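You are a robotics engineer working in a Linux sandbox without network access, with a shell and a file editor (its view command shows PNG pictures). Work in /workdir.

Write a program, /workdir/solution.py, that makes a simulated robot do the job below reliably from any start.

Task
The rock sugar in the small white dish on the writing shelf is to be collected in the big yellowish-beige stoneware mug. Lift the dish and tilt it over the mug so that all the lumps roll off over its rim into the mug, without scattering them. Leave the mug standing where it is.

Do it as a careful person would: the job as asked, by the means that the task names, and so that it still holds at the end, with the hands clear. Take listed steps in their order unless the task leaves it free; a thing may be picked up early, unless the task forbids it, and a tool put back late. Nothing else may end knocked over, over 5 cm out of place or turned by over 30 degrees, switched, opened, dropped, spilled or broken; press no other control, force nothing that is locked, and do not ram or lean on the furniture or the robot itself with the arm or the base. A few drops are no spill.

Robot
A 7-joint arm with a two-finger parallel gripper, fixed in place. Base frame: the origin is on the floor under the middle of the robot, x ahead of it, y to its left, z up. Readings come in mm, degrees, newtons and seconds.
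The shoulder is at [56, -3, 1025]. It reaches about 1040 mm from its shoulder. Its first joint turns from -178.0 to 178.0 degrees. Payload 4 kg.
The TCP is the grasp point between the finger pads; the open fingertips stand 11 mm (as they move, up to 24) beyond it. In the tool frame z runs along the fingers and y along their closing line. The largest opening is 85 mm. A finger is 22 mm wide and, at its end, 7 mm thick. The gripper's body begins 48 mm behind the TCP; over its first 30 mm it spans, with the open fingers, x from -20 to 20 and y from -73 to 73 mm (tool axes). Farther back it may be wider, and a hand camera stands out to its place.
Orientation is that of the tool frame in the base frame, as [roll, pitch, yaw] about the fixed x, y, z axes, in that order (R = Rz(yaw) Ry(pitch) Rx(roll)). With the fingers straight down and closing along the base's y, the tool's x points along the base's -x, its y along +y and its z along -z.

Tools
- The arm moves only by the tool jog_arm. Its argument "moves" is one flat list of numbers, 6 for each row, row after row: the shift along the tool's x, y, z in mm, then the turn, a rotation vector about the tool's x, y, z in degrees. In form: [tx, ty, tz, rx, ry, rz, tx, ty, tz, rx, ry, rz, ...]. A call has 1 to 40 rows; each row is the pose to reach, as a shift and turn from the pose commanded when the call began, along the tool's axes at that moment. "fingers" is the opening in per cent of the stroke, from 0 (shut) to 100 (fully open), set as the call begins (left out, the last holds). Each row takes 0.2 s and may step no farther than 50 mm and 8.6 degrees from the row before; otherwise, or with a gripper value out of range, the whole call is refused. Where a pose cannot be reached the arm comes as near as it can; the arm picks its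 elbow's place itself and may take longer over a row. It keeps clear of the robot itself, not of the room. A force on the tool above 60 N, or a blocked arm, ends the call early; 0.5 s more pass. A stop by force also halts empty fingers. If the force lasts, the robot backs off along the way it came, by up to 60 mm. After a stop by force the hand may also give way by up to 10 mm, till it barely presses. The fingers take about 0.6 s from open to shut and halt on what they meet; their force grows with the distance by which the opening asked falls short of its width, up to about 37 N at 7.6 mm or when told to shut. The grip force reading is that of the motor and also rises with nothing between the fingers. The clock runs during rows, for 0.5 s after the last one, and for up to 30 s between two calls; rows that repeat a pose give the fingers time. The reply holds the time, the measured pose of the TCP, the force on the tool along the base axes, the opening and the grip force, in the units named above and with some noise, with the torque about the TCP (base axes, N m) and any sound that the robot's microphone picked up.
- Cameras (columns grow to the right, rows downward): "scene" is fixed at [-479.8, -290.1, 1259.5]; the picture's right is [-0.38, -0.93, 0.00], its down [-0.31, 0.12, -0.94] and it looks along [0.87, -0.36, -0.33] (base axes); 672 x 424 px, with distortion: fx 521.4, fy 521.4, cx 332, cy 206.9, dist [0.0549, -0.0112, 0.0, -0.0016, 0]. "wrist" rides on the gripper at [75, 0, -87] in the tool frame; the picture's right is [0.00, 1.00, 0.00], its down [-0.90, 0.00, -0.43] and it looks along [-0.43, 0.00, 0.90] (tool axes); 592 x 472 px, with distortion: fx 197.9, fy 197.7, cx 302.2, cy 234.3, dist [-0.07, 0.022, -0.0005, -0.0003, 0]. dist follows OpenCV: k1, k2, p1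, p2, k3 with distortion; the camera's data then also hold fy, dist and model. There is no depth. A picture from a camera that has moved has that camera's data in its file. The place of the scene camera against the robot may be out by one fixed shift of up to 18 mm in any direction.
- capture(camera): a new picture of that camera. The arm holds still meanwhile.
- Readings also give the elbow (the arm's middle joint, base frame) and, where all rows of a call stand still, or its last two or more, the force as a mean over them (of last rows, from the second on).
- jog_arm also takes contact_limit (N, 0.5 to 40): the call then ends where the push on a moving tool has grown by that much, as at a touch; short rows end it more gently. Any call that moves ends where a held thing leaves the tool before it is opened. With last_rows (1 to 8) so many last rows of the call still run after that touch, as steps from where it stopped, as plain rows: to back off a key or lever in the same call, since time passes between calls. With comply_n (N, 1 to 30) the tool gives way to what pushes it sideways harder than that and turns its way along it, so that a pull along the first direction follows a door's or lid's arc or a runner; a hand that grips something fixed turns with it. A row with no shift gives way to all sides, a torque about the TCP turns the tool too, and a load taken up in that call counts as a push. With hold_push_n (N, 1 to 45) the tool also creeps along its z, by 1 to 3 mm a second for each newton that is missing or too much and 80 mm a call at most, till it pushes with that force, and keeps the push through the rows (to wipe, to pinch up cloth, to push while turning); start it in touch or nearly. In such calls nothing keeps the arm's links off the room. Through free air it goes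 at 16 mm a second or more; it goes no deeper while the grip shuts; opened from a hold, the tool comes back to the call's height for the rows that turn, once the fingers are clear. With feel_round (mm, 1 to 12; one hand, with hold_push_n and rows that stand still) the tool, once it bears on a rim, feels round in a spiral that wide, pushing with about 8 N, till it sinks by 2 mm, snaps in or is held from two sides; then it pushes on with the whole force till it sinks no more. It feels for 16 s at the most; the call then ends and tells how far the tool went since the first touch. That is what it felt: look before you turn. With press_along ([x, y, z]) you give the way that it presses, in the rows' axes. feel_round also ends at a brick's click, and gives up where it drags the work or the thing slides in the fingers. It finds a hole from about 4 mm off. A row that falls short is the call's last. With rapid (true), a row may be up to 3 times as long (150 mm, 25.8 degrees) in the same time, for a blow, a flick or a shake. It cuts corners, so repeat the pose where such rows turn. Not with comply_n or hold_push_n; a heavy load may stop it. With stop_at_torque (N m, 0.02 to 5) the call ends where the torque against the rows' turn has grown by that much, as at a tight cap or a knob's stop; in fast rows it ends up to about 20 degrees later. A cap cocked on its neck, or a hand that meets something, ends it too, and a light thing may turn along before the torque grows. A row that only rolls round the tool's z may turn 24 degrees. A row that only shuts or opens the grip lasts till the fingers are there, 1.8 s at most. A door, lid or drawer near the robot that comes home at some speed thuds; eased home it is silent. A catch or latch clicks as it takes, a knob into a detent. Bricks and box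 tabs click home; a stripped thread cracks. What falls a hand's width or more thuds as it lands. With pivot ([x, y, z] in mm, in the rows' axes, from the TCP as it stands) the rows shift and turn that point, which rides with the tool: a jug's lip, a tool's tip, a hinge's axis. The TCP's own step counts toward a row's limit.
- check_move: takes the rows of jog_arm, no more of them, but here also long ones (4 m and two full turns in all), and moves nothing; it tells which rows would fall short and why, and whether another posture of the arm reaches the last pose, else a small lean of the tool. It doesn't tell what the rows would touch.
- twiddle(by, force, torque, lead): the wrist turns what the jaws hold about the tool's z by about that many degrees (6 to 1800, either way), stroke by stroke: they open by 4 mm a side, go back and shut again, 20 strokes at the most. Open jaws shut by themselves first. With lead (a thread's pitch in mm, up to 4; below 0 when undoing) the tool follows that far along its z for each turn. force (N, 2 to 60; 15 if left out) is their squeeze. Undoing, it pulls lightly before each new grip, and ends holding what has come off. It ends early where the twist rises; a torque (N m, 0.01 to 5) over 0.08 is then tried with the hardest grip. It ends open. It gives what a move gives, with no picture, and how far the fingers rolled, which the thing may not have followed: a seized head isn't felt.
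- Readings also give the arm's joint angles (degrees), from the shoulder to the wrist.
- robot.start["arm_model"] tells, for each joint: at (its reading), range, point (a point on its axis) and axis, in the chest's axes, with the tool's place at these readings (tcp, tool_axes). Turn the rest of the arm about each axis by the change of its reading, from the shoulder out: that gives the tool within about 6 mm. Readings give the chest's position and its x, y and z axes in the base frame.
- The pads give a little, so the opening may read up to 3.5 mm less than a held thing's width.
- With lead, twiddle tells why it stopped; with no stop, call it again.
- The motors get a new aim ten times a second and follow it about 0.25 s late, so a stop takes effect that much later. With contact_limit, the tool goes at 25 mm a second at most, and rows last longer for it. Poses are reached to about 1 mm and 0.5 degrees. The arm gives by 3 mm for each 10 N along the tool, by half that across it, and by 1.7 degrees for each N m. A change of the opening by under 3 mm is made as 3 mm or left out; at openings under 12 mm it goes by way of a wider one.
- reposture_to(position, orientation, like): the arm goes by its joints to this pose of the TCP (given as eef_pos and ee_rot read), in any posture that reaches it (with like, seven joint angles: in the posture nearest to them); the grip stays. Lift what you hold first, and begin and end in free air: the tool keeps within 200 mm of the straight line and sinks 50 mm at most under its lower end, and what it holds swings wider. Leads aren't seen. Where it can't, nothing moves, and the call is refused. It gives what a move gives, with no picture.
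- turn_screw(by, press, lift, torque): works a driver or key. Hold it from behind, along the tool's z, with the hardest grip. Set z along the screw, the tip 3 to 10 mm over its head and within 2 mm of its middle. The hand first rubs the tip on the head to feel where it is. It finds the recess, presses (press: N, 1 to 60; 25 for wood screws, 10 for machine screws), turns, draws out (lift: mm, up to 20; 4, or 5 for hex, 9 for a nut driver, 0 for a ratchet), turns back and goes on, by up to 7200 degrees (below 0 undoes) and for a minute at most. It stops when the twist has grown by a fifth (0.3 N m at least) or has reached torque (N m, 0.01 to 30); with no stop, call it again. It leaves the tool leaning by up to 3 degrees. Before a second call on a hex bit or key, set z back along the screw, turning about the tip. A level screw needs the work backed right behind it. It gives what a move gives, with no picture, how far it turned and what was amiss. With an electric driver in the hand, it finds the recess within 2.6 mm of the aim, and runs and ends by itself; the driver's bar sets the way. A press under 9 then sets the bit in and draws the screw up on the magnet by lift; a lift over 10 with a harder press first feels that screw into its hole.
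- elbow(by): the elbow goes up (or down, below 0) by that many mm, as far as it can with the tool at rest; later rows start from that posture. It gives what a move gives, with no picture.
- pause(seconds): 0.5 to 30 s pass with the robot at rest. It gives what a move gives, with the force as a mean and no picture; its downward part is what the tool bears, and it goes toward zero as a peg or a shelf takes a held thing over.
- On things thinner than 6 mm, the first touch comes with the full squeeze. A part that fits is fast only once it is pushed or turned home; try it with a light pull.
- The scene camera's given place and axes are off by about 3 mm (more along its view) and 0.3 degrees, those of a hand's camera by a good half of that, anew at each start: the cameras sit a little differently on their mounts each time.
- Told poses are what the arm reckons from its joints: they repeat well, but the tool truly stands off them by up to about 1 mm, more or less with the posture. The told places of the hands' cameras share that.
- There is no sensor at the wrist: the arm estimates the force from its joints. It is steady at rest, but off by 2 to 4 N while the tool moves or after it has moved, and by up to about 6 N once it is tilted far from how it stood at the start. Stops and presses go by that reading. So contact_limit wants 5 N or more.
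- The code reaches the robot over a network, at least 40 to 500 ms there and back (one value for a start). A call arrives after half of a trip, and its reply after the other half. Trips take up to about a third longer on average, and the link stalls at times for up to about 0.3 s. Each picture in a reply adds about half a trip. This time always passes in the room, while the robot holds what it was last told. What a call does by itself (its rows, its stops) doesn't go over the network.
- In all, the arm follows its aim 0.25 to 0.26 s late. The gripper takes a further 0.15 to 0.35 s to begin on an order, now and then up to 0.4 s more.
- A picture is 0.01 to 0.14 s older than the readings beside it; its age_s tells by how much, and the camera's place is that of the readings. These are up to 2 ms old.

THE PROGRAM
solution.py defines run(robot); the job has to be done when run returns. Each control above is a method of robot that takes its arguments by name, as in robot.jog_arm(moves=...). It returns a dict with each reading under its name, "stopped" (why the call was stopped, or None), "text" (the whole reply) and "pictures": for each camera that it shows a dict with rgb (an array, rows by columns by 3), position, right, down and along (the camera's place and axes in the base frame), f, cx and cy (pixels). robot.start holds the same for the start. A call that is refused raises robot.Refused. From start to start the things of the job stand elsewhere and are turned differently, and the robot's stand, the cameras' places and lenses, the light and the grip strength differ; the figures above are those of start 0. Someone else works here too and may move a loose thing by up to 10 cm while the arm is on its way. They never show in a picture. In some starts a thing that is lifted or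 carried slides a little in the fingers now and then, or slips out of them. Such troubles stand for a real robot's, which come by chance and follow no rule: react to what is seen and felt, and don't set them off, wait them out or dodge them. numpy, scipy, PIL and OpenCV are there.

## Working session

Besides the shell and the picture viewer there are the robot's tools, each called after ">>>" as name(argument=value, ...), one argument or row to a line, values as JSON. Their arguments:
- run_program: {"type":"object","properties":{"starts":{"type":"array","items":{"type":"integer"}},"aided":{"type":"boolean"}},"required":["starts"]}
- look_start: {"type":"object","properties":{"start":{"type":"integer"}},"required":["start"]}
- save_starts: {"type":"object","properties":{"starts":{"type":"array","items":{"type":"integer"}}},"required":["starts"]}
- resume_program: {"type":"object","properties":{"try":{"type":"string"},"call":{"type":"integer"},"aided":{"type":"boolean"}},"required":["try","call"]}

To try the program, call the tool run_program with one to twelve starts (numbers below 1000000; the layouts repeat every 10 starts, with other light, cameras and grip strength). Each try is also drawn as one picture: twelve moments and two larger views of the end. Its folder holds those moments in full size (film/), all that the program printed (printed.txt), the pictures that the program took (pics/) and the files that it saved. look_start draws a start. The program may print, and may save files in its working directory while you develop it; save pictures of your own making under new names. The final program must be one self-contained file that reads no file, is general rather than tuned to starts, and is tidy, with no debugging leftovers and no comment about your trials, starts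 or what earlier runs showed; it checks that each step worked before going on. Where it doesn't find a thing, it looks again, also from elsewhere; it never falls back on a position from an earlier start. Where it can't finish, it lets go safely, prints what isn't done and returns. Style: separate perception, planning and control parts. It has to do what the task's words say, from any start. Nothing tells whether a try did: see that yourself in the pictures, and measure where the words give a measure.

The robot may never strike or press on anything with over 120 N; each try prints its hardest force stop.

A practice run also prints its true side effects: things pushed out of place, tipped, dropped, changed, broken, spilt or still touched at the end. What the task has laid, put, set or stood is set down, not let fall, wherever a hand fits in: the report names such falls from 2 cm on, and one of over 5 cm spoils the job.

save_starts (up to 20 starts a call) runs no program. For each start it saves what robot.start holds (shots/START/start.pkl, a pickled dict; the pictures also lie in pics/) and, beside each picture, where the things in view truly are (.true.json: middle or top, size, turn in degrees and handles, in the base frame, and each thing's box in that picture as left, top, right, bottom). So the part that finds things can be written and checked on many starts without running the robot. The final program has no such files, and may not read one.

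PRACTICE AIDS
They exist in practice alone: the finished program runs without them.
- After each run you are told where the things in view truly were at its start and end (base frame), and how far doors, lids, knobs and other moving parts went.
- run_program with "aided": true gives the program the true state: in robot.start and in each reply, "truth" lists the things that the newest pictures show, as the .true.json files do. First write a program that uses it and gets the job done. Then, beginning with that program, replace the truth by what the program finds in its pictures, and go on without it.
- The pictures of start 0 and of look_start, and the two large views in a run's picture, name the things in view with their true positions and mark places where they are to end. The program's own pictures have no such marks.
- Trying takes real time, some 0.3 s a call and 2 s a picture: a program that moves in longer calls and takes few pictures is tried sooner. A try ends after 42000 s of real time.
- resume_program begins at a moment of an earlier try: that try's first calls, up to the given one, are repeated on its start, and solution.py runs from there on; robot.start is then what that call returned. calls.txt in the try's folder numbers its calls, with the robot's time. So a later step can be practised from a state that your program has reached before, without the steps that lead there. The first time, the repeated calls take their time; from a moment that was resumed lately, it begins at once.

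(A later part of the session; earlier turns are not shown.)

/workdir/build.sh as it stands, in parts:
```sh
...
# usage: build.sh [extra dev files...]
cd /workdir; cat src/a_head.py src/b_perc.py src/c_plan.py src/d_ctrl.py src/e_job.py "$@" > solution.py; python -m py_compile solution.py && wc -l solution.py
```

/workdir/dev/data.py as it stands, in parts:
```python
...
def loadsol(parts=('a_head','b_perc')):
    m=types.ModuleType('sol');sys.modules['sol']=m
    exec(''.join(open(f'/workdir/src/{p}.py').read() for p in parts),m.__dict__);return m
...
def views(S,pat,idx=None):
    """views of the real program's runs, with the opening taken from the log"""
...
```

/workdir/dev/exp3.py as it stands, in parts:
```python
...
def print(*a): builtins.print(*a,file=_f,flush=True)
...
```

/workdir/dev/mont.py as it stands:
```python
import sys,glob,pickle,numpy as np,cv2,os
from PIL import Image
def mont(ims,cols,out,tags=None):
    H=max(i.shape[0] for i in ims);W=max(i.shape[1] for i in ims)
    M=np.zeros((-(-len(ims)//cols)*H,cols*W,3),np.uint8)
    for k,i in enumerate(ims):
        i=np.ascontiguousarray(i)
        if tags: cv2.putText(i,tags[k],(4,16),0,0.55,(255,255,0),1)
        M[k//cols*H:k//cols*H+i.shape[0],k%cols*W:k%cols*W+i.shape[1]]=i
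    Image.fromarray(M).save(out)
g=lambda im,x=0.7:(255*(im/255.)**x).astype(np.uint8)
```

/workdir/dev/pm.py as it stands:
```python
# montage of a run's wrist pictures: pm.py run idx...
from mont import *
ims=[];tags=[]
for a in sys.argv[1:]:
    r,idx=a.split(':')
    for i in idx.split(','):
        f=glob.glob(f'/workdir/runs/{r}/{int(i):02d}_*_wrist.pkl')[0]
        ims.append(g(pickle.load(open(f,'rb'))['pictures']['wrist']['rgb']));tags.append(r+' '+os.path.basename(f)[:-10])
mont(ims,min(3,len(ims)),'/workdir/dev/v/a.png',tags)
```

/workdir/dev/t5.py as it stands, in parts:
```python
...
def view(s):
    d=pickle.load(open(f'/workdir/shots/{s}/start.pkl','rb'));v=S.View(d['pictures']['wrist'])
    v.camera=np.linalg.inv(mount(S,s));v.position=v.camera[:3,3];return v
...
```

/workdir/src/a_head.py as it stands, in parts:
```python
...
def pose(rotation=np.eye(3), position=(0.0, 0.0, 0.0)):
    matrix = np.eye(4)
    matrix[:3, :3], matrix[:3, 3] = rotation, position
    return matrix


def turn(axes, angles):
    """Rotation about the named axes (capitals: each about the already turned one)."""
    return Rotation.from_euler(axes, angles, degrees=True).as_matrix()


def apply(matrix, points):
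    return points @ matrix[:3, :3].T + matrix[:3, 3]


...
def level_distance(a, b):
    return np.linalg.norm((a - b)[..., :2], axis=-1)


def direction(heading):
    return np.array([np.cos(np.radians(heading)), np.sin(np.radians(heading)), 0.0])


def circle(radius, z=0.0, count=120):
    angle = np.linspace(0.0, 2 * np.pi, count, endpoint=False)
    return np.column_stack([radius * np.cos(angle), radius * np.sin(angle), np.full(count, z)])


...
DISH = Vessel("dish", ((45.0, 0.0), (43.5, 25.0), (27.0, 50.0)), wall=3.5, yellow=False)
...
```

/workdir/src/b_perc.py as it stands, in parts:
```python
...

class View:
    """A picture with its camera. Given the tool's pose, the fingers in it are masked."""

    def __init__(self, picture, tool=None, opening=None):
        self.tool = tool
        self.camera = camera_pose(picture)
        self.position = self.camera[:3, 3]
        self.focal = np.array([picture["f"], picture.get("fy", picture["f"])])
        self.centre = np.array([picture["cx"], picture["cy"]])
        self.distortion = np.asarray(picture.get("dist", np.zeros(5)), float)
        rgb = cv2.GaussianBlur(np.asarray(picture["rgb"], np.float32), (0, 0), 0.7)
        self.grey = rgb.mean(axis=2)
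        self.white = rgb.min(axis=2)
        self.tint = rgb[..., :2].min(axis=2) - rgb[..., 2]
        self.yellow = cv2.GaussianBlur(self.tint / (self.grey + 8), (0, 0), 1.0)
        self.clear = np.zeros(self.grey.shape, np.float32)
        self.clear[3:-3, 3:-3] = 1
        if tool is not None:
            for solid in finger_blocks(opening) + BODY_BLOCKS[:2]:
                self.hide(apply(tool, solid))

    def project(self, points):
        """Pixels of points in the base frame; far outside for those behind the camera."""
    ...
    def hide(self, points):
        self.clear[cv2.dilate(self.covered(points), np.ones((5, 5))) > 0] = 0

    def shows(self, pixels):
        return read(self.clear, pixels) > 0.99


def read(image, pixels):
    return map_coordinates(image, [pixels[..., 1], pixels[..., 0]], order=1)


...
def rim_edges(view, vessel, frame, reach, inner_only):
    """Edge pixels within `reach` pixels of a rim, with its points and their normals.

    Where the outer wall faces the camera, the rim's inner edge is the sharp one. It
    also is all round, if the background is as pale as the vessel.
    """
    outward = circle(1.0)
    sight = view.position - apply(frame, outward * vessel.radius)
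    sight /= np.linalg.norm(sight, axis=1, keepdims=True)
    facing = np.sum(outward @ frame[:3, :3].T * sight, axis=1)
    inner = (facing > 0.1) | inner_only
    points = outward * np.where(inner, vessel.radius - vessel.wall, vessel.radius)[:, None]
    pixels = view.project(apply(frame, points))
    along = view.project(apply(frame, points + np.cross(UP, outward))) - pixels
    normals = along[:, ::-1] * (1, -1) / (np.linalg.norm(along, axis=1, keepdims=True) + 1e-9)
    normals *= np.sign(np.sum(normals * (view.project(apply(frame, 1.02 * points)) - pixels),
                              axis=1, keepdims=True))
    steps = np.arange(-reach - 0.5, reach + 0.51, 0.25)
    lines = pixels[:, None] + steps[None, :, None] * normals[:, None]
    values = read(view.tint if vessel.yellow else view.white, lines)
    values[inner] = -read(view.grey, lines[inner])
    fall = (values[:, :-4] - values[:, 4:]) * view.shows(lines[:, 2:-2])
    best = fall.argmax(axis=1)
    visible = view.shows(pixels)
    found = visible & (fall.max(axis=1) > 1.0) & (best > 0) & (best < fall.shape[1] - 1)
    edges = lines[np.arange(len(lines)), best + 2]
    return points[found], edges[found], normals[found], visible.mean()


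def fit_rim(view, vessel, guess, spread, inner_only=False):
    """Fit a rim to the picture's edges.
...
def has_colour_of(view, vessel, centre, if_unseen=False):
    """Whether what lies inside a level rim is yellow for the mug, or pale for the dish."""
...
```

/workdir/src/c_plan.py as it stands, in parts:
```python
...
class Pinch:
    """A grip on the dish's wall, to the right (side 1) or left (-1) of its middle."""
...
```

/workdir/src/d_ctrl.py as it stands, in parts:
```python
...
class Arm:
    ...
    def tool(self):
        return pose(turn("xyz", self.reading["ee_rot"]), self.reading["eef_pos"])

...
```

```bash
cd /workdir; python - <<'E'
import re
p='src/b_perc.py';s=open(p).read()
s=s.replace('''class View:
    """A picture''','''def white_balanced(rgb):
    """The picture without the colour cast of its palest tenth."""
    pixels = rgb[rgb.max(axis=2) < 250]
    paleness = pixels.min(axis=1)
    cast = pixels[paleness >= np.percentile(paleness, 90)].mean(axis=0)
    return rgb * (cast.mean() / cast)


class View:
    """A picture''')
s=s.replace('''        rgb = cv2.GaussianBlur(np.asarray(picture["rgb"], np.float32), (0, 0), 0.7)
''','''        rgb = white_balanced(cv2.GaussianBlur(np.asarray(picture["rgb"], np.float32), (0, 0), 0.7))
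''')
open(p,'w').write(s)
E
cd dev; cat > t15.py <<'E'
from data import *
S=loadsol(('a_head','b_perc','c_plan'))
np.set_printoptions(precision=2,suppress=True,linewidth=200)
res={}
for r,s,k,where,v,T,p in views(S,'00[67]_*'):
    def around(im,c,R):
        px=v.project(S.circle(R)+c);return S.read(im,px[v.shows(px)])
    held='watch_hold' in where
    if held:
        side=1;H=S.Pinch(0,20,1).hold
        v.hide(S.apply(v.tool@H,S.DISH.outline))
    ym=np.concatenate([around(v.yellow,T['mug'],49.5*x) for x in(.5,.8,.95)])
    y=np.concatenate([around(v.yellow,T['dish'],45*x) for x in(.5,.8,.95)])
    res.setdefault((k if k<=13 else 13,where),[]).append((len(ym),*(np.percentile(ym,[5,25]) if len(ym)>20 else (np.nan,)*2),np.percentile(y,60) if len(y)>20 and not held else np.nan))
for k,a in sorted(res.items()):
    a=np.array(a);print(k,len(a),'n',a[:,0].min(),'mug5 min %.2f mug25 min %.2f mean %.2f dish60 max %.2f'%(np.nanmin(a[:,1]),np.nanmin(a[:,2]),np.nanmean(a[:,2]),np.nanmax(a[:,3])))
E
python t15.py 2>&1 | grep -v Warn
```

```text
  a=np.array(a);print(k,len(a),'n',a[:,0].min(),'mug5 min %.2f mug25 min %.2f mean %.2f dish60 max %.2f'%(np.nanmin(a[:,1]),np.nanmin(a[:,2]),np.nanmean(a[:,2]),np.nanmax(a[:,3])))
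  a=np.array(a);print(k,len(a),'n',a[:,0].min(),'mug5 min %.2f mug25 min %.2f mean %.2f dish60 max %.2f'%(np.nanmin(a[:,1]),np.nanmin(a[:,2]),np.nanmean(a[:,2]),np.nanmax(a[:,3])))
(1, 'reach_for_dish/survey/search/look') 2 n 360.0 mug5 min 0.20 mug25 min 0.23 mean 0.24 dish60 max 0.05
(1, 'search/look') 10 n 360.0 mug5 min 0.17 mug25 min 0.23 mean 0.25 dish60 max 0.07
(2, 'reach_for_dish/survey/look') 12 n 360.0 mug5 min 0.18 mug25 min 0.24 mean 0.26 dish60 max 0.07
(3, 'reach_for_dish/look') 12 n 360.0 mug5 min 0.07 mug25 min 0.24 mean 0.26 dish60 max 0.07
(4, 'reach_for_dish/look') 12 n 114.0 mug5 min 0.18 mug25 min 0.24 mean 0.29 dish60 max 0.08
(5, 'lift_dish/watch_hold/look') 12 n 0.0 mug5 min nan mug25 min nan mean nan dish60 max nan
(6, 'lift_dish/look_at_hold/watch_hold/look') 10 n 8.0 mug5 min 0.11 mug25 min 0.12 mean 0.23 dish60 max nan
(6, 'lift_dish/watch_hold/look') 2 n 31.0 mug5 min 0.22 mug25 min 0.23 mean 0.23 dish60 max nan
(7, 'lift_dish/look_at_hold/watch_hold/look') 10 n 360.0 mug5 min 0.10 mug25 min 0.25 mean 0.27 dish60 max nan
(7, 'pour/watch_mug/watch_hold/look') 2 n 360.0 mug5 min 0.19 mug25 min 0.24 mean 0.25 dish60 max nan
(8, 'pour/watch_hold/look') 10 n 266.0 mug5 min 0.08 mug25 min 0.21 mean 0.27 dish60 max nan
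(8, 'pour/watch_mug/watch_hold/look') 2 n 297.0 mug5 min 0.22 mug25 min 0.28 mean 0.30 dish60 max nan
(9, 'pour/watch_hold/look') 12 n 0.0 mug5 min 0.18 mug25 min 0.19 mean 0.20 dish60 max nan
(10, 'withdraw/put_back/watch_hold/look') 10 n 360.0 mug5 min 0.09 mug25 min 0.19 mean 0.21 dish60 max nan
(10, 'withdraw/put_back/watch_mug/watch_hold/look') 2 n 360.0 mug5 min 0.11 mug25 min 0.20 mean 0.20 dish60 max nan
(11, 'withdraw/put_back/watch_hold/look') 12 n 13.0 mug5 min 0.09 mug25 min 0.16 mean 0.24 dish60 max nan
(12, 'inspect/look') 12 n 360.0 mug5 min 0.12 mug25 min 0.20 mean 0.22 dish60 max 0.11
(13, 'inspect/survey/look') 16 n 360.0 mug5 min 0.16 mug25 min 0.22 mean 0.24 dish60 max 0.12
```

```bash
cd /workdir/dev; python pm.py 007_start24:3,4 007_start20:4 007_start26:4 007_start22:4 007_start23:4; cat > t16.py <<'E'
from data import *
S=loadsol(('a_head','b_perc','c_plan'))
np.set_printoptions(precision=1,suppress=True,linewidth=200)
for r,s,k,where,v,T,p in views(S,'00[67]_*',(2,3,4)):
    o=''
    for inner in (False,True):
        rim=S.fit_rim(v,S.DISH,S.pose(position=T['dish']+[1,-1,0]),np.array([5,5,2 if k>2 else 30,.01,.01]),inner)
        o+=f' | {rim.centre-T["dish"]} s{rim.support:.2f} v{rim.visible:.2f}'
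    print(r,k,o)
E
python t16.py
```

```text
006_start1 2  | [0.4 0.6 6.3] s0.93 v1.00 | [ 3.9 -1.6 -9.6] s0.82 v1.00
006_start1 3  | [ 0.5 -0.3  2.4] s1.00 v0.83 | [ 1.5  0.3 -1. ] s0.96 v0.82
006_start1 4  | [0.7 0.9 0.5] s1.00 v0.75 | [0.2 0.5 2.7] s0.94 v0.73
006_start10 2  | [0.4 1.1 1.6] s1.00 v1.00 | [ 2.3  0.3 -5.3] s0.82 v1.00
006_start10 3  | [0.6 0.3 0.4] s1.00 v0.82 | [0.6 0.3 1.7] s0.98 v0.82
006_start10 4  | [ 1.1  0.6 -0.5] s0.97 v0.74 | [0.2 0.  3.7] s0.82 v0.73
007_start20 2  | [0.1 1.2 2.8] s1.00 v1.00 | [ 1.1  0.7 -1.7] s0.97 v1.00
007_start20 3  | [0.2 1.3 2.2] s1.00 v0.83 | [0.2 1.3 3.3] s0.99 v0.82
007_start20 4  | [1.  2.1 0.9] s0.97 v0.74 | [-0.   1.1  3.2] s0.81 v0.73
007_start21 2  | [-1.7 -1.7 -1.2] s1.00 v1.00 | [-0.7 -2.3 -6.5] s0.94 v1.00
007_start21 3  | [-1.7 -0.9 -2.2] s1.00 v0.82 | [-1.7 -0.9 -1.9] s1.00 v0.82
007_start21 4  | [-0.6 -0.1 -3.7] s0.90 v0.73 | [-1.8 -0.9  0.4] s0.85 v0.72
007_start22 2  | [ 1.  -1.3  0.6] s1.00 v1.00 | [ 2.3 -2.  -4.8] s0.93 v1.00
007_start22 3  | [ 1.1 -1.5 -1.5] s1.00 v0.82 | [ 0.9 -1.5  0.4] s1.00 v0.82
007_start22 4  | [ 1.4 -1.2 -2.3] s0.98 v0.74 | [ 0.3 -1.8  2.2] s0.93 v0.73
007_start23 2  | [ 1.4  0.  -1.6] s0.99 v1.00 | [ 2.6 -0.6 -7.5] s0.94 v1.00
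007_start23 3  | [ 1.5 -0.4 -3. ] s1.00 v0.82 | [ 1.6 -0.3 -1.8] s0.99 v0.82
007_start23 4  | [ 2.  -0.  -4.4] s0.90 v0.75 | [ 1.  -1.  -0.2] s0.86 v0.73
007_start24 2  | [ 2.1 -2.6 -4.7] s0.90 v1.00 | [ 2.7 -3.  -7.6] s0.89 v1.00
007_start24 3  | [ 1.4 -1.8 -5.6] s0.91 v0.82 | [ 1.3 -1.9 -3.9] s0.95 v0.82
007_start24 4  | [ 1.7 -0.6 -6.3] s0.63 v0.74 | [ 1.2 -2.2  0.2] s0.53 v0.72
007_start25 2  | [ 2.1  1.4 -3.5] s1.00 v1.00 | [ 2.9  0.9 -8.2] s0.93 v1.00
007_start25 3  | [ 2.   2.  -4.3] s1.00 v0.83 | [ 2.1  2.  -3.4] s0.97 v0.82
007_start25 4  | [ 3.1  2.9 -4.8] s0.81 v0.74 | [ 2.5  1.7 -1.1] s0.83 v0.73
007_start26 2  | [2.  0.5 1.5] s0.95 v1.00 | [  4.6  -1.2 -10.5] s0.77 v1.00
007_start26 3  | [ 1.7 -0.5 -1.2] s1.00 v0.83 | [ 2.2 -0.1 -3. ] s0.95 v0.82
007_start26 4  | [ 2.   0.1 -3. ] s0.98 v0.75 | [ 1.6 -0.5 -0.2] s0.85 v0.73
007_start27 2  | [ 4.1  0.2 -1.2] s1.00 v1.00 | [ 5.3 -0.5 -7.6] s0.93 v1.00
007_start27 3  | [ 3.  -0.2 -2. ] s1.00 v0.83 | [ 3.1 -0.2 -1.3] s0.91 v0.82
007_start27 4  | [ 2.8  0.8 -3.6] s0.97 v0.75 | [ 1.9 -0.2  0.4] s0.94 v0.74
007_start28 2  | [ 0.6  1.1 -1.4] s1.00 v1.00 | [ 2.   0.2 -7.8] s0.86 v1.00
007_start28 3  | [ 0.7  1.7 -2.4] s1.00 v0.82 | [ 0.7  1.8 -1.7] s0.98 v0.82
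007_start28 4  | [ 1.2  2.2 -3.7] s0.94 v0.74 | [0.2 1.3 0.3] s0.81 v0.73
007_start29 2  | [ 1.1 -2.   0.1] s1.00 v1.00 | [ 2.1 -2.7 -4.9] s1.00 v1.00
007_start29 3  | [ 1.1 -1.9 -1.7] s1.00 v0.82 | [ 1.  -2.  -0.6] s1.00 v0.82
007_start29 4  | [ 1.7 -1.4 -2.8] s0.93 v0.74 | [ 0.5 -2.3 -0.5] s0.83 v0.73
```

View /workdir/dev/v/a.png

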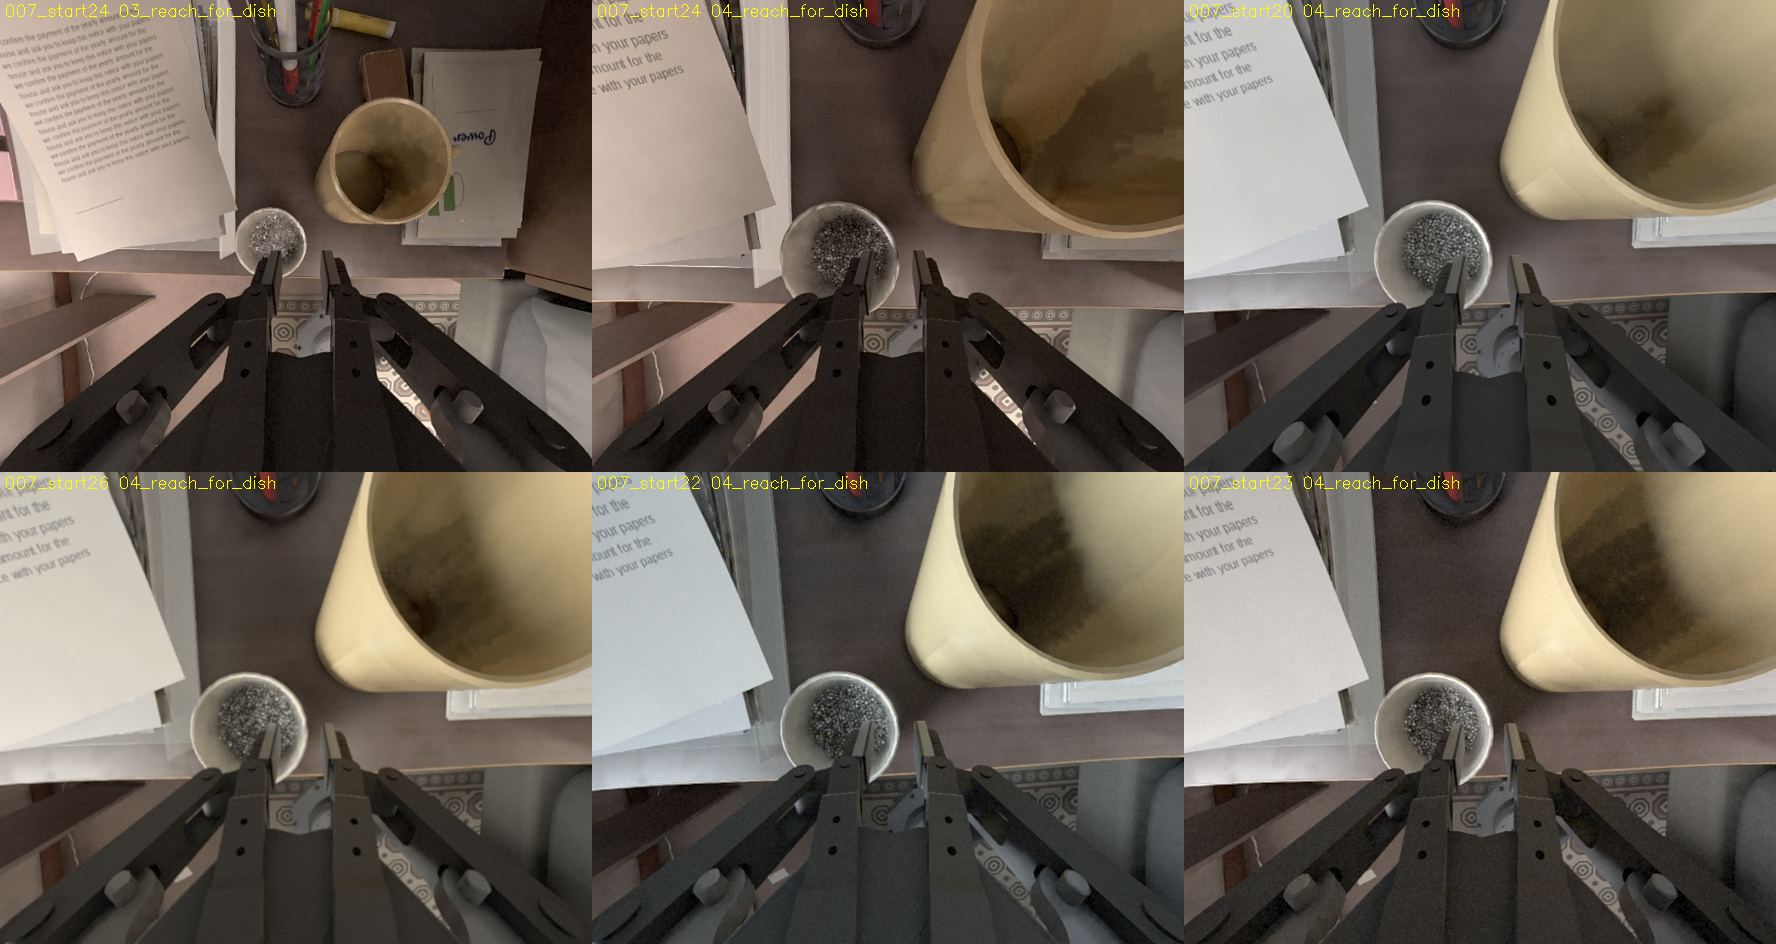

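```bash
cd /workdir/dev; cat > t17.py <<'E'
from data import *
from multiprocessing import Pool
S=loadsol(('a_head','b_perc','c_plan'))
np.set_printoptions(precision=2,suppress=True,linewidth=200)
V=[x for x in views(S,'00[67]_*',(3,4,7,8))]
def one(i):
    r,s,k,where,v,T,p=V[i];rng=np.random.default_rng(i);o=[]
    if k>4: v.hide(S.apply(v.tool@S.Pinch(0,20,1).hold,S.DISH.outline))
    for name,ves in (('dish',S.DISH),('mug',S.MUG)):
        if name=='dish' and k>4:continue
        if name=='mug' and k==4:continue
        for j in range(25):
            a=rng.uniform(0,360);d=rng.uniform(12,100) if j>6 else rng.uniform(3,15)
            c=T[name]+d*S.direction(a)
            rim=S.fit_rim(v,ves,S.pose(position=c),np.array([5,5,2,.01,.01]))
            o.append((name,k,d,S.level_distance(rim.centre,T[name]),rim.support,rim.visible,S.has_colour_of(v,ves,c,True)))
    return o
with Pool(2) as p:R=sum(p.map(one,range(len(V))),[])
for name,k in sorted({x[:2] for x in R}):
    a=np.array([x[2:] for x in R if x[:2]==(name,k)],float);w=(a[:,1]>6)&(a[:,3]>=.35)
    print(name,k,'wrong n',w.sum(),'support pct',np.percentile(a[w,2],[50,90,99,100]),'worst',a[w][a[w,2].argmax()],'converged up to',a[a[:,1]<6,0].max().round(1))
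E
python t17.py
```

```text
dish 3 wrong n 227 support pct [0.26 0.36 0.47 0.53] worst [49.99 46.74  0.53  0.5   1.  ] converged up to 14.0
dish 4 wrong n 229 support pct [0.23 0.33 0.38 0.44] worst [ 7.6  11.79  0.44  0.7   1.  ] converged up to 13.1
mug 3 wrong n 245 support pct [0.13 0.23 0.28 0.3 ] worst [96.12 95.77  0.3   0.59  0.  ] converged up to 13.4
mug 7 wrong n 237 support pct [0.13 0.23 0.29 0.35] worst [15.52  9.04  0.35  1.    1.  ] converged up to 14.2
mug 8 wrong n 221 support pct [0.   0.23 0.35 0.42] worst [80.94 75.56  0.42  0.46  0.  ] converged up to 14.1
```

```bash
cd /workdir/dev; cat > t18.py <<'E'
from data import *
from mont import *
S=loadsol(('a_head','b_perc','c_plan'))
ims=[];tags=[]
for r,s,k,where,v,T,p in views(S,'007_start2[045]',(3,4)):
    rim=S.fit_rim(v,S.DISH,S.pose(position=T['dish']),np.array([5,5,2,.01,.01]))
    pts,ed,nr,vis=S.rim_edges(v,S.DISH,rim.frame,2.5,False)
    pr=v.project(S.apply(rim.frame,pts));miss=np.abs(((pr-ed)*nr).sum(1))
    c=v.project(T['dish']).round().astype(int);h=70;Z=4
    im=cv2.resize(g(p['rgb'][c[1]-h:c[1]+h,c[0]-h:c[0]+h]),None,fx=Z,fy=Z,interpolation=cv2.INTER_CUBIC)
    for e,m in zip(ed,miss):cv2.circle(im,tuple(((e-c+h+.5)*Z).astype(int)),2,(0,255,0) if m<1 else (255,0,0),-1)
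    ims.append(im);tags.append(f'{s}:{k}')
mont(ims,3,'v/a.png',tags)
E
python t18.py
```

```text
(no output)
```

View /workdir/dev/v/a.png

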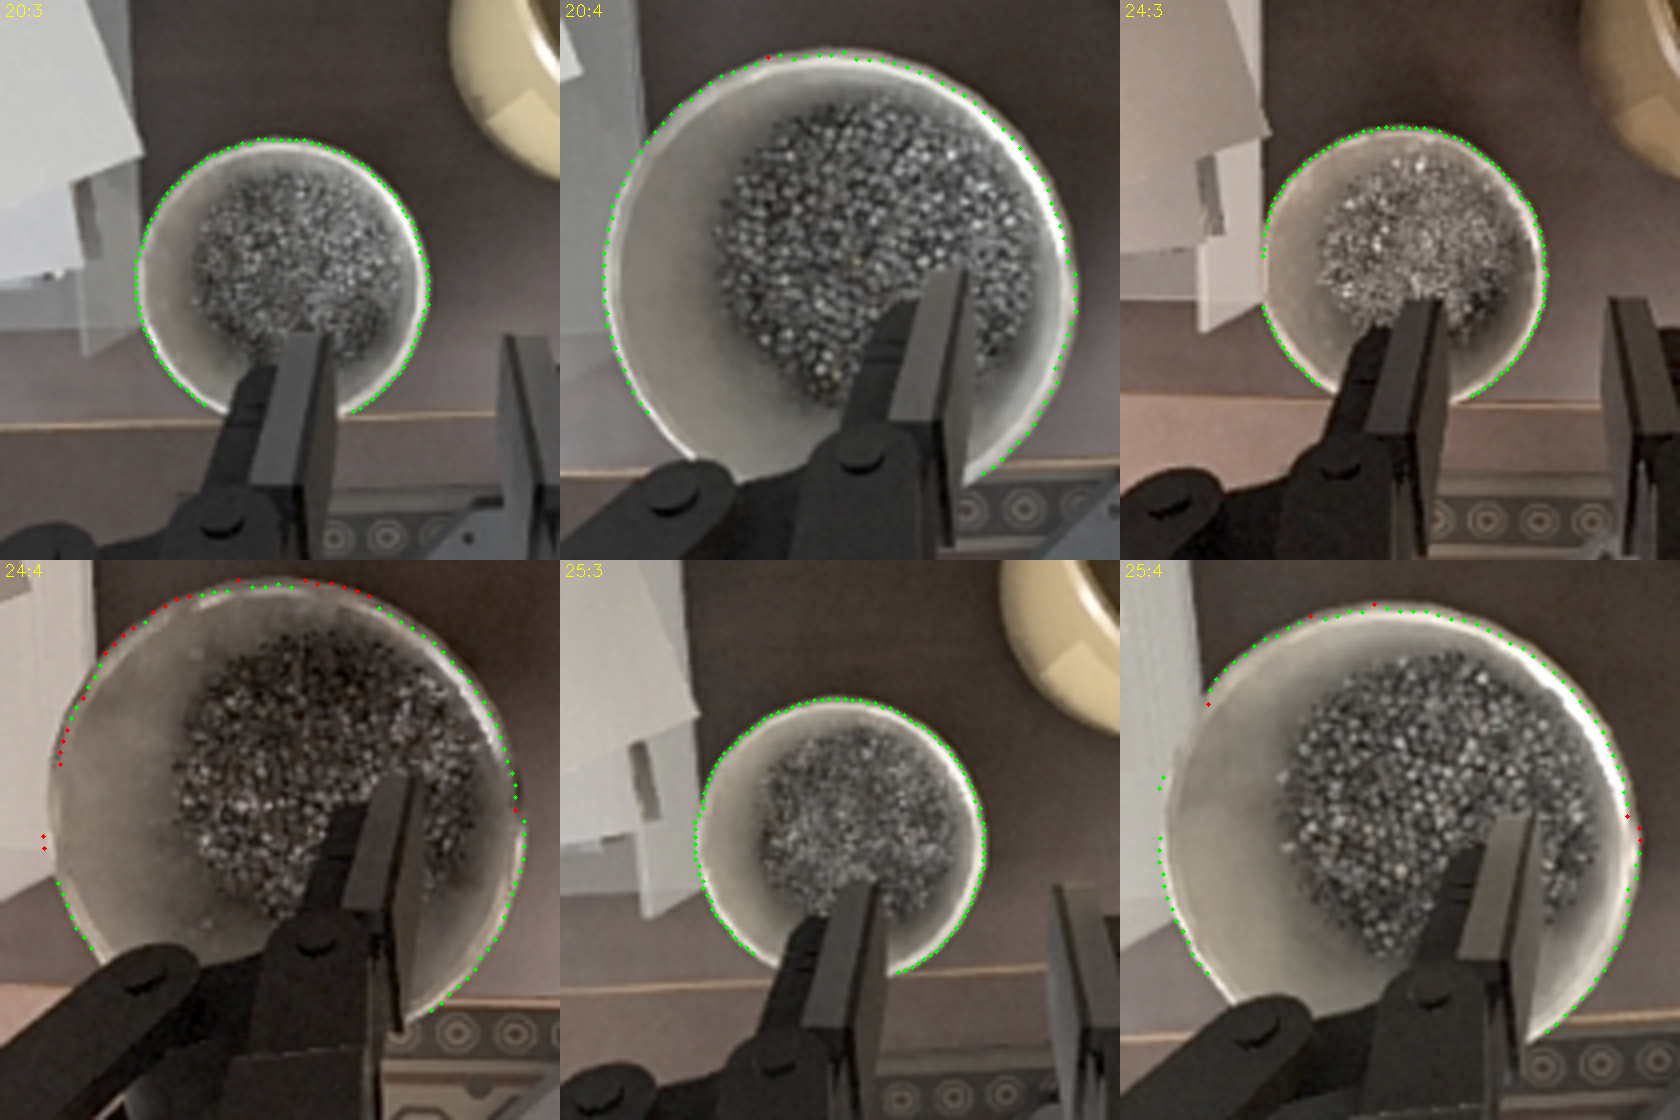

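```bash
cd /workdir/dev; cat > t19.py <<'E'
from data import *
S=loadsol(('a_head','b_perc','c_plan'))
np.set_printoptions(precision=2,suppress=True,linewidth=200)
V=list(views(S,'00[67]_*',(1,2,3,4,13)))
for mode in ('lin','sqrt','log'):
    res={}
    for r,s,k,where,v,T,p in V:
        if not hasattr(v,'w0'):v.w0=v.white
        v.white={'lin':v.w0,'sqrt':20*np.sqrt(v.w0+5),'log':100*np.log(v.w0+12)}[mode]
        rim=S.fit_rim(v,S.DISH,S.pose(position=T['dish']+[1,-1,0]),np.array([5,5,2 if k in(3,4) else 30,.01,.01]))
        res.setdefault(k,[]).append((*(rim.centre-T['dish']),rim.support))
    for k,a in res.items():
        a=np.array(a);print(mode,k,'mean',a.mean(0),'sd',a.std(0),'minsup',np.sort(a[:,3])[:3])
E
python t19.py
```

```text
lin 1 mean [ 2.14 -1.03 -0.38  0.97] sd [1.61 1.69 3.03 0.05] minsup [0.83 0.91 0.97]
lin 2 mean [ 1.13 -0.12 -0.05  0.98] sd [1.35 1.34 2.8  0.03] minsup [0.9  0.93 0.95]
lin 3 mean [ 1.   -0.19 -1.59  0.99] sd [1.1  1.25 2.25 0.03] minsup [0.91 1.   1.  ]
lin 4 mean [ 1.51  0.5  -2.81  0.91] sd [0.93 1.28 2.06 0.1 ] minsup [0.63 0.81 0.9 ]
lin 13 mean [1.59 1.02 0.05 0.99] sd [2.24 4.15 2.61 0.03] minsup [0.9 1.  1. ]
sqrt 1 mean [1.44 0.02 2.38 0.96] sd [1.49 1.69 3.19 0.05] minsup [0.82 0.93 0.93]
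sqrt 2 mean [0.35 0.26 2.9  0.96] sd [1.39 1.39 2.96 0.06] minsup [0.84 0.86 0.89]
sqrt 3 mean [ 0.61 -0.5  -0.19  0.99] sd [1.11 1.27 2.31 0.02] minsup [0.91 1.   1.  ]
sqrt 4 mean [ 0.78 -0.21 -1.62  0.87] sd [1.02 1.28 1.99 0.12] minsup [0.56 0.8  0.82]
sqrt 13 mean [0.88 1.36 2.77 0.98] sd [2.32 4.16 2.83 0.04] minsup [0.89 0.9  0.92]
log 1 mean [0.82 0.98 4.85 0.95] sd [1.56 1.85 3.24 0.05] minsup [0.82 0.91 0.92]
log 2 mean [-0.42  0.69  5.6   0.92] sd [1.47 1.42 3.09 0.04] minsup [0.84 0.87 0.89]
log 3 mean [ 0.27 -0.79  1.02  0.99] sd [1.11 1.26 2.32 0.03] minsup [0.9  0.99 0.99]
log 4 mean [ 0.46 -0.44 -1.05  0.94] sd [1.03 1.28 2.05 0.08] minsup [0.69 0.89 0.94]
log 13 mean [0.01 1.84 5.66 0.94] sd [2.27 4.24 3.   0.06] minsup [0.83 0.86 0.87]
```

```bash
cd /workdir; cp -r src dev/src_v7; python - <<'E'
p='src/b_perc.py';s=open(p).read()
s=s.replace('''    values = read(view.tint if vessel.yellow else view.white, lines)
''','''    values = read(view.tint if vessel.yellow else LOGK * np.log(view.white + LOG0), lines)
''').replace('''    best = fall.argmax(axis=1)
''','''    if not vessel.yellow:
        fall[~inner] = np.maximum(fall[~inner], -REV * fall[~inner])
    best = fall.argmax(axis=1)
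''')
open(p,'w').write(s)
E
cd dev; cat > t20.py <<'E'
from data import *
from multiprocessing import Pool
S=loadsol(('a_head','b_perc','c_plan'))
np.set_printoptions(precision=2,suppress=True,linewidth=200)
V=list(views(S,'00[67]_*',(2,3,4,5,6,7,8,9,10,11,13)))
def one(cfg):
    S.LOGK,S.LOG0,S.REV=cfg;res={};null={};rng=np.random.default_rng(0)
    for r,s,k,where,v,T,p in V:
        if 'watch_hold' in where:
            H=S.Pinch(0,20,1).hold;spread=np.array([2.0, 0.25, 2.0, 0.2, 6.0])
            rim=max([S.fit_rim(v,S.DISH,v.tool@H@S.pose(S.turn('y',a)),spread) for a in(0,-10)],key=lambda r:r.support)
            res.setdefault(k,[]).append((*(np.linalg.inv(v.tool@H)@rim.frame)[:3,3],rim.support));continue
        rim=S.fit_rim(v,S.DISH,S.pose(position=T['dish']+[1,-1,0]),np.array([5,5,2 if k in(3,4) else 30,.01,.01]))
        res.setdefault(k,[]).append((*(rim.centre-T['dish']),rim.support))
        if k in(3,4):
            for j in range(10):
                c=T['dish']+rng.uniform(15,100)*S.direction(rng.uniform(0,360))
                rim=S.fit_rim(v,S.DISH,S.pose(position=c),np.array([5,5,2,.01,.01]))
                if rim.visible>=.35 and S.level_distance(rim.centre,T['dish'])>6:null.setdefault(k,[]).append(rim.support)
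    o=''
    for k,a in res.items():
        a=np.array(a);o+=f'{cfg} {k} mean {a.mean(0)} sd {a.std(0)} minsup {np.sort(a[:,3])[:3]} null {np.sort(null.get(k,[]))[-3:]}\n'
    return o
with Pool(2) as p:
    for o in p.map(one,[(1e4+100,1e4,0),(100,12,0),(100,12,0.4),(130,40,0.4)]):print(o)
E
python t20.py
```

```text
(10100.0, 10000.0, 0) 2 mean [ 1.13 -0.12 -0.04  0.98] sd [1.34 1.33 2.79 0.04] minsup [0.9  0.92 0.94] null []
(10100.0, 10000.0, 0) 3 mean [ 0.99 -0.19 -1.55  0.99] sd [1.1  1.25 2.25 0.03] minsup [0.91 1.   1.  ] null [0.45 0.45 0.48]
(10100.0, 10000.0, 0) 4 mean [ 1.51  0.49 -2.81  0.91] sd [0.93 1.28 2.07 0.1 ] minsup [0.63 0.81 0.9 ] null [0.39 0.41 0.49]
(10100.0, 10000.0, 0) 5 mean [-1.66  0.16  2.14  0.65] sd [1.33 0.62 3.31 0.1 ] minsup [0.54 0.56 0.57] null []
(10100.0, 10000.0, 0) 6 mean [-2.46  0.1   3.01  0.78] sd [1.12 0.35 0.88 0.11] minsup [0.55 0.62 0.7 ] null []
(10100.0, 10000.0, 0) 7 mean [-2.94 -0.27  2.85  0.65] sd [1.41 0.93 1.58 0.06] minsup [0.54 0.58 0.61] null []
(10100.0, 10000.0, 0) 8 mean [-2.23 -1.14  3.7   0.83] sd [1.09 0.96 1.21 0.04] minsup [0.76 0.79 0.8 ] null []
(10100.0, 10000.0, 0) 9 mean [-2.31  0.13  2.79  0.81] sd [1.09 0.23 0.9  0.15] minsup [0.45 0.54 0.73] null []
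(10100.0, 10000.0, 0) 10 mean [-2.94 -0.12  2.81  0.62] sd [1.33 0.62 0.93 0.05] minsup [0.54 0.55 0.57] null []
(10100.0, 10000.0, 0) 11 mean [-2.64  0.41  2.    0.83] sd [1.33 0.74 1.53 0.11] minsup [0.59 0.7  0.72] null []
(10100.0, 10000.0, 0) 13 mean [1.57 1.03 0.14 0.99] sd [2.24 4.15 2.64 0.03] minsup [0.91 1.   1.  ] null []

(100, 12, 0) 2 mean [-0.42  0.69  5.6   0.92] sd [1.47 1.42 3.09 0.04] minsup [0.84 0.87 0.89] null []
(100, 12, 0) 3 mean [ 0.27 -0.79  1.02  0.99] sd [1.11 1.26 2.32 0.03] minsup [0.9  0.99 0.99] null [0.49 0.49 0.55]
(100, 12, 0) 4 mean [ 0.46 -0.44 -1.05  0.94] sd [1.03 1.28 2.05 0.08] minsup [0.69 0.89 0.94] null [0.4  0.44 0.53]
(100, 12, 0) 5 mean [-1.35  0.13  2.27  0.76] sd [1.12 0.6  2.93 0.14] minsup [0.59 0.63 0.63] null []
(100, 12, 0) 6 mean [-2.    0.58  2.15  0.88] sd [1.16 0.51 2.19 0.12] minsup [0.52 0.74 0.86] null []
(100, 12, 0) 7 mean [-2.69 -0.01  2.58  0.63] sd [1.36 0.56 1.34 0.07] minsup [0.47 0.59 0.62] null []
(100, 12, 0) 8 mean [-1.98 -1.31  4.21  0.88] sd [1.14 0.79 1.31 0.05] minsup [0.78 0.84 0.84] null []
(100, 12, 0) 9 mean [-2.05  0.38  2.54  0.84] sd [1.06 0.5  0.67 0.13] minsup [0.52 0.59 0.84] null []
(100, 12, 0) 10 mean [-2.96 -0.1   2.38  0.65] sd [0.98 0.35 1.02 0.04] minsup [0.58 0.61 0.62] null []
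(100, 12, 0) 11 mean [-2.27  0.68  1.95  0.92] sd [1.19 0.74 1.37 0.08] minsup [0.72 0.79 0.88] null []
(100, 12, 0) 13 mean [0.01 1.84 5.66 0.94] sd [2.27 4.24 3.   0.06] minsup [0.83 0.86 0.87] null []

(100, 12, 0.4) 2 mean [-0.42  0.68  5.55  0.92] sd [1.47 1.44 3.19 0.04] minsup [0.84 0.87 0.89] null []
(100, 12, 0.4) 3 mean [ 0.27 -0.8   1.01  0.99] sd [1.11 1.27 2.32 0.02] minsup [0.91 0.98 0.99] null [0.52 0.52 0.58]
(100, 12, 0.4) 4 mean [ 0.45 -0.43 -1.1   0.95] sd [1.02 1.27 2.14 0.05] minsup [0.81 0.88 0.94] null [0.43 0.44 0.53]
(100, 12, 0.4) 5 mean [-1.51 -0.03  4.85  0.88] sd [1.07 0.39 1.34 0.07] minsup [0.73 0.78 0.8 ] null []
(100, 12, 0.4) 6 mean [-2.02  0.53  2.52  0.9 ] sd [1.15 0.44 1.07 0.06] minsup [0.77 0.8  0.86] null []
(100, 12, 0.4) 7 mean [-3.31  0.06  2.2   0.62] sd [1.36 0.4  1.02 0.08] minsup [0.48 0.55 0.55] null []
(100, 12, 0.4) 8 mean [-1.85 -0.6   3.31  0.87] sd [1.17 0.81 1.52 0.05] minsup [0.78 0.81 0.84] null []
(100, 12, 0.4) 9 mean [-1.98  0.42  2.25  0.85] sd [1.06 0.6  0.92 0.1 ] minsup [0.55 0.79 0.81] null []
(100, 12, 0.4) 10 mean [-2.69  0.09  1.9   0.66] sd [1.34 0.47 1.28 0.04] minsup [0.59 0.62 0.63] null []
(100, 12, 0.4) 11 mean [-2.29  0.63  2.05  0.93] sd [1.14 0.61 1.1  0.07] minsup [0.77 0.83 0.9 ] null []
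(100, 12, 0.4) 13 mean [0.01 1.83 5.62 0.94] sd [2.28 4.25 3.08 0.06] minsup [0.83 0.86 0.87] null []

(130, 40, 0.4) 2 mean [-0.08  0.53  4.36  0.94] sd [1.44 1.44 3.15 0.04] minsup [0.83 0.88 0.91] null []
(130, 40, 0.4) 3 mean [ 0.44 -0.62  0.38  0.99] sd [1.11 1.26 2.31 0.02] minsup [0.92 0.99 1.  ] null [0.53 0.53 0.56]
(130, 40, 0.4) 4 mean [ 0.6  -0.3  -1.36  0.93] sd [1.   1.28 2.09 0.07] minsup [0.74 0.84 0.92] null [0.4  0.41 0.48]
(130, 40, 0.4) 5 mean [-1.54  0.08  4.84  0.88] sd [1.09 0.19 1.4  0.07] minsup [0.73 0.8  0.82] null []
(130, 40, 0.4) 6 mean [-2.12  0.4   2.71  0.9 ] sd [1.17 0.35 1.   0.08] minsup [0.73 0.82 0.84] null []
(130, 40, 0.4) 7 mean [-3.61 -0.15  2.45  0.67] sd [1.3  0.31 1.03 0.06] minsup [0.54 0.61 0.61] null []
(130, 40, 0.4) 8 mean [-1.93 -0.66  3.36  0.86] sd [1.14 0.93 1.62 0.03] minsup [0.82 0.82 0.83] null []
(130, 40, 0.4) 9 mean [-2.08  0.29  2.36  0.85] sd [1.05 0.34 1.01 0.1 ] minsup [0.57 0.76 0.77] null []
(130, 40, 0.4) 10 mean [-3.1  -0.01  1.97  0.66] sd [1.58 0.37 0.95 0.04] minsup [0.6  0.62 0.62] null []
(130, 40, 0.4) 11 mean [-2.34  0.59  2.07  0.93] sd [1.15 0.57 1.19 0.06] minsup [0.8  0.84 0.89] null []
(130, 40, 0.4) 13 mean [0.48 1.58 4.11 0.96] sd [2.41 4.19 3.15 0.05] minsup [0.85 0.86 0.93] null []
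```

```bash
cd /workdir/dev; cat > t21.py <<'E'
from data import *
from mont import *
S=loadsol(('a_head','b_perc','c_plan'));S.LOGK,S.LOG0,S.REV=100,12,0.4
np.set_printoptions(precision=1,suppress=True,linewidth=200)
ims=[];tags=[]
for r,s,k,where,v,T,p in views(S,'007_start2[04]',(5,7,9,10)):
    H=S.Pinch(0,20,1).hold;spread=np.array([2.0, 0.25, 2.0, 0.2, 6.0])
    rim=max([S.fit_rim(v,S.DISH,v.tool@H@S.pose(S.turn('y',a)),spread) for a in(0,-10)],key=lambda r:r.support)
    r2=max([S.fit_rim(v,S.DISH,v.tool@H@S.pose(S.turn('y',a)),spread,True) for a in(0,-10)],key=lambda r:r.support)
    for x in(rim,r2):
        D=np.linalg.inv(v.tool@H)@x.frame;print(s,k,D[:3,3],Rot.from_matrix(D[:3,:3]).as_rotvec(degrees=True),round(x.support,2))
    pts,ed,nr,vis=S.rim_edges(v,S.DISH,rim.frame,2.5,False)
    pr=v.project(S.apply(rim.frame,pts));miss=np.abs(((pr-ed)*nr).sum(1))
    c=v.project(rim.centre).round().astype(int);h=88;Z=2.5
    im=cv2.resize(g(p['rgb'][c[1]-h:c[1]+h,c[0]-h:c[0]+h]),None,fx=Z,fy=Z,interpolation=cv2.INTER_CUBIC)
    for e,m in zip(ed,miss):cv2.circle(im,tuple(((e-c+h+.5)*Z).astype(int)),2,(0,255,0) if m<1 else (255,0,0),-1)
    ims.append(im);tags.append(f'{s}:{k}')
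mont(ims,4,'v/a.png',tags)
E
python t21.py
```

```text
20 5 [-2.6 -0.3  5.3] [ 0.8  1.1 -0. ] 0.93
20 5 [-2.1 -0.2  0.4] [ 0.1 -7.3  0. ] 0.57
20 7 [-5.3  0.1  2.3] [ 0.1 -2.1  0. ] 0.69
20 7 [-3.4 -0.   2.8] [ 0.1 -0.1  0. ] 0.88
20 9 [-3.1  0.1  2.7] [ 0.1  0.4 -0. ] 0.86
20 9 [-3.2  0.1  2.9] [ 0.1  0.2 -0. ] 0.79
20 10 [-3.4  0.2  2.3] [ 0.2  0.5 -0. ] 0.67
20 10 [-3.3  0.   2.9] [ 0.  0. -0.] 0.87
24 5 [-0.8 -0.   4.6] [ 0.1  0.7 -0. ] 0.93
24 5 [-0.5  0.1  0.2] [ 0.  -7.8  0. ] 0.62
24 7 [-2.3 -0.3  1.2] [ 0.1 -6.   0. ] 0.55
24 7 [-1.7  0.5  2.6] [-0.  -1.3 -0. ] 0.8
24 9 [-1.6  0.8  1.4] [-0.1 -0.6 -0. ] 0.81
24 9 [-1.6  0.4  2.9] [-0.1 -1.5 -0. ] 0.73
24 10 [-1.7  0.6  0. ] [-0.1 -4.2 -0. ] 0.63
24 10 [-1.7  0.5  2.5] [ 0. -1.  0.] 0.86
```

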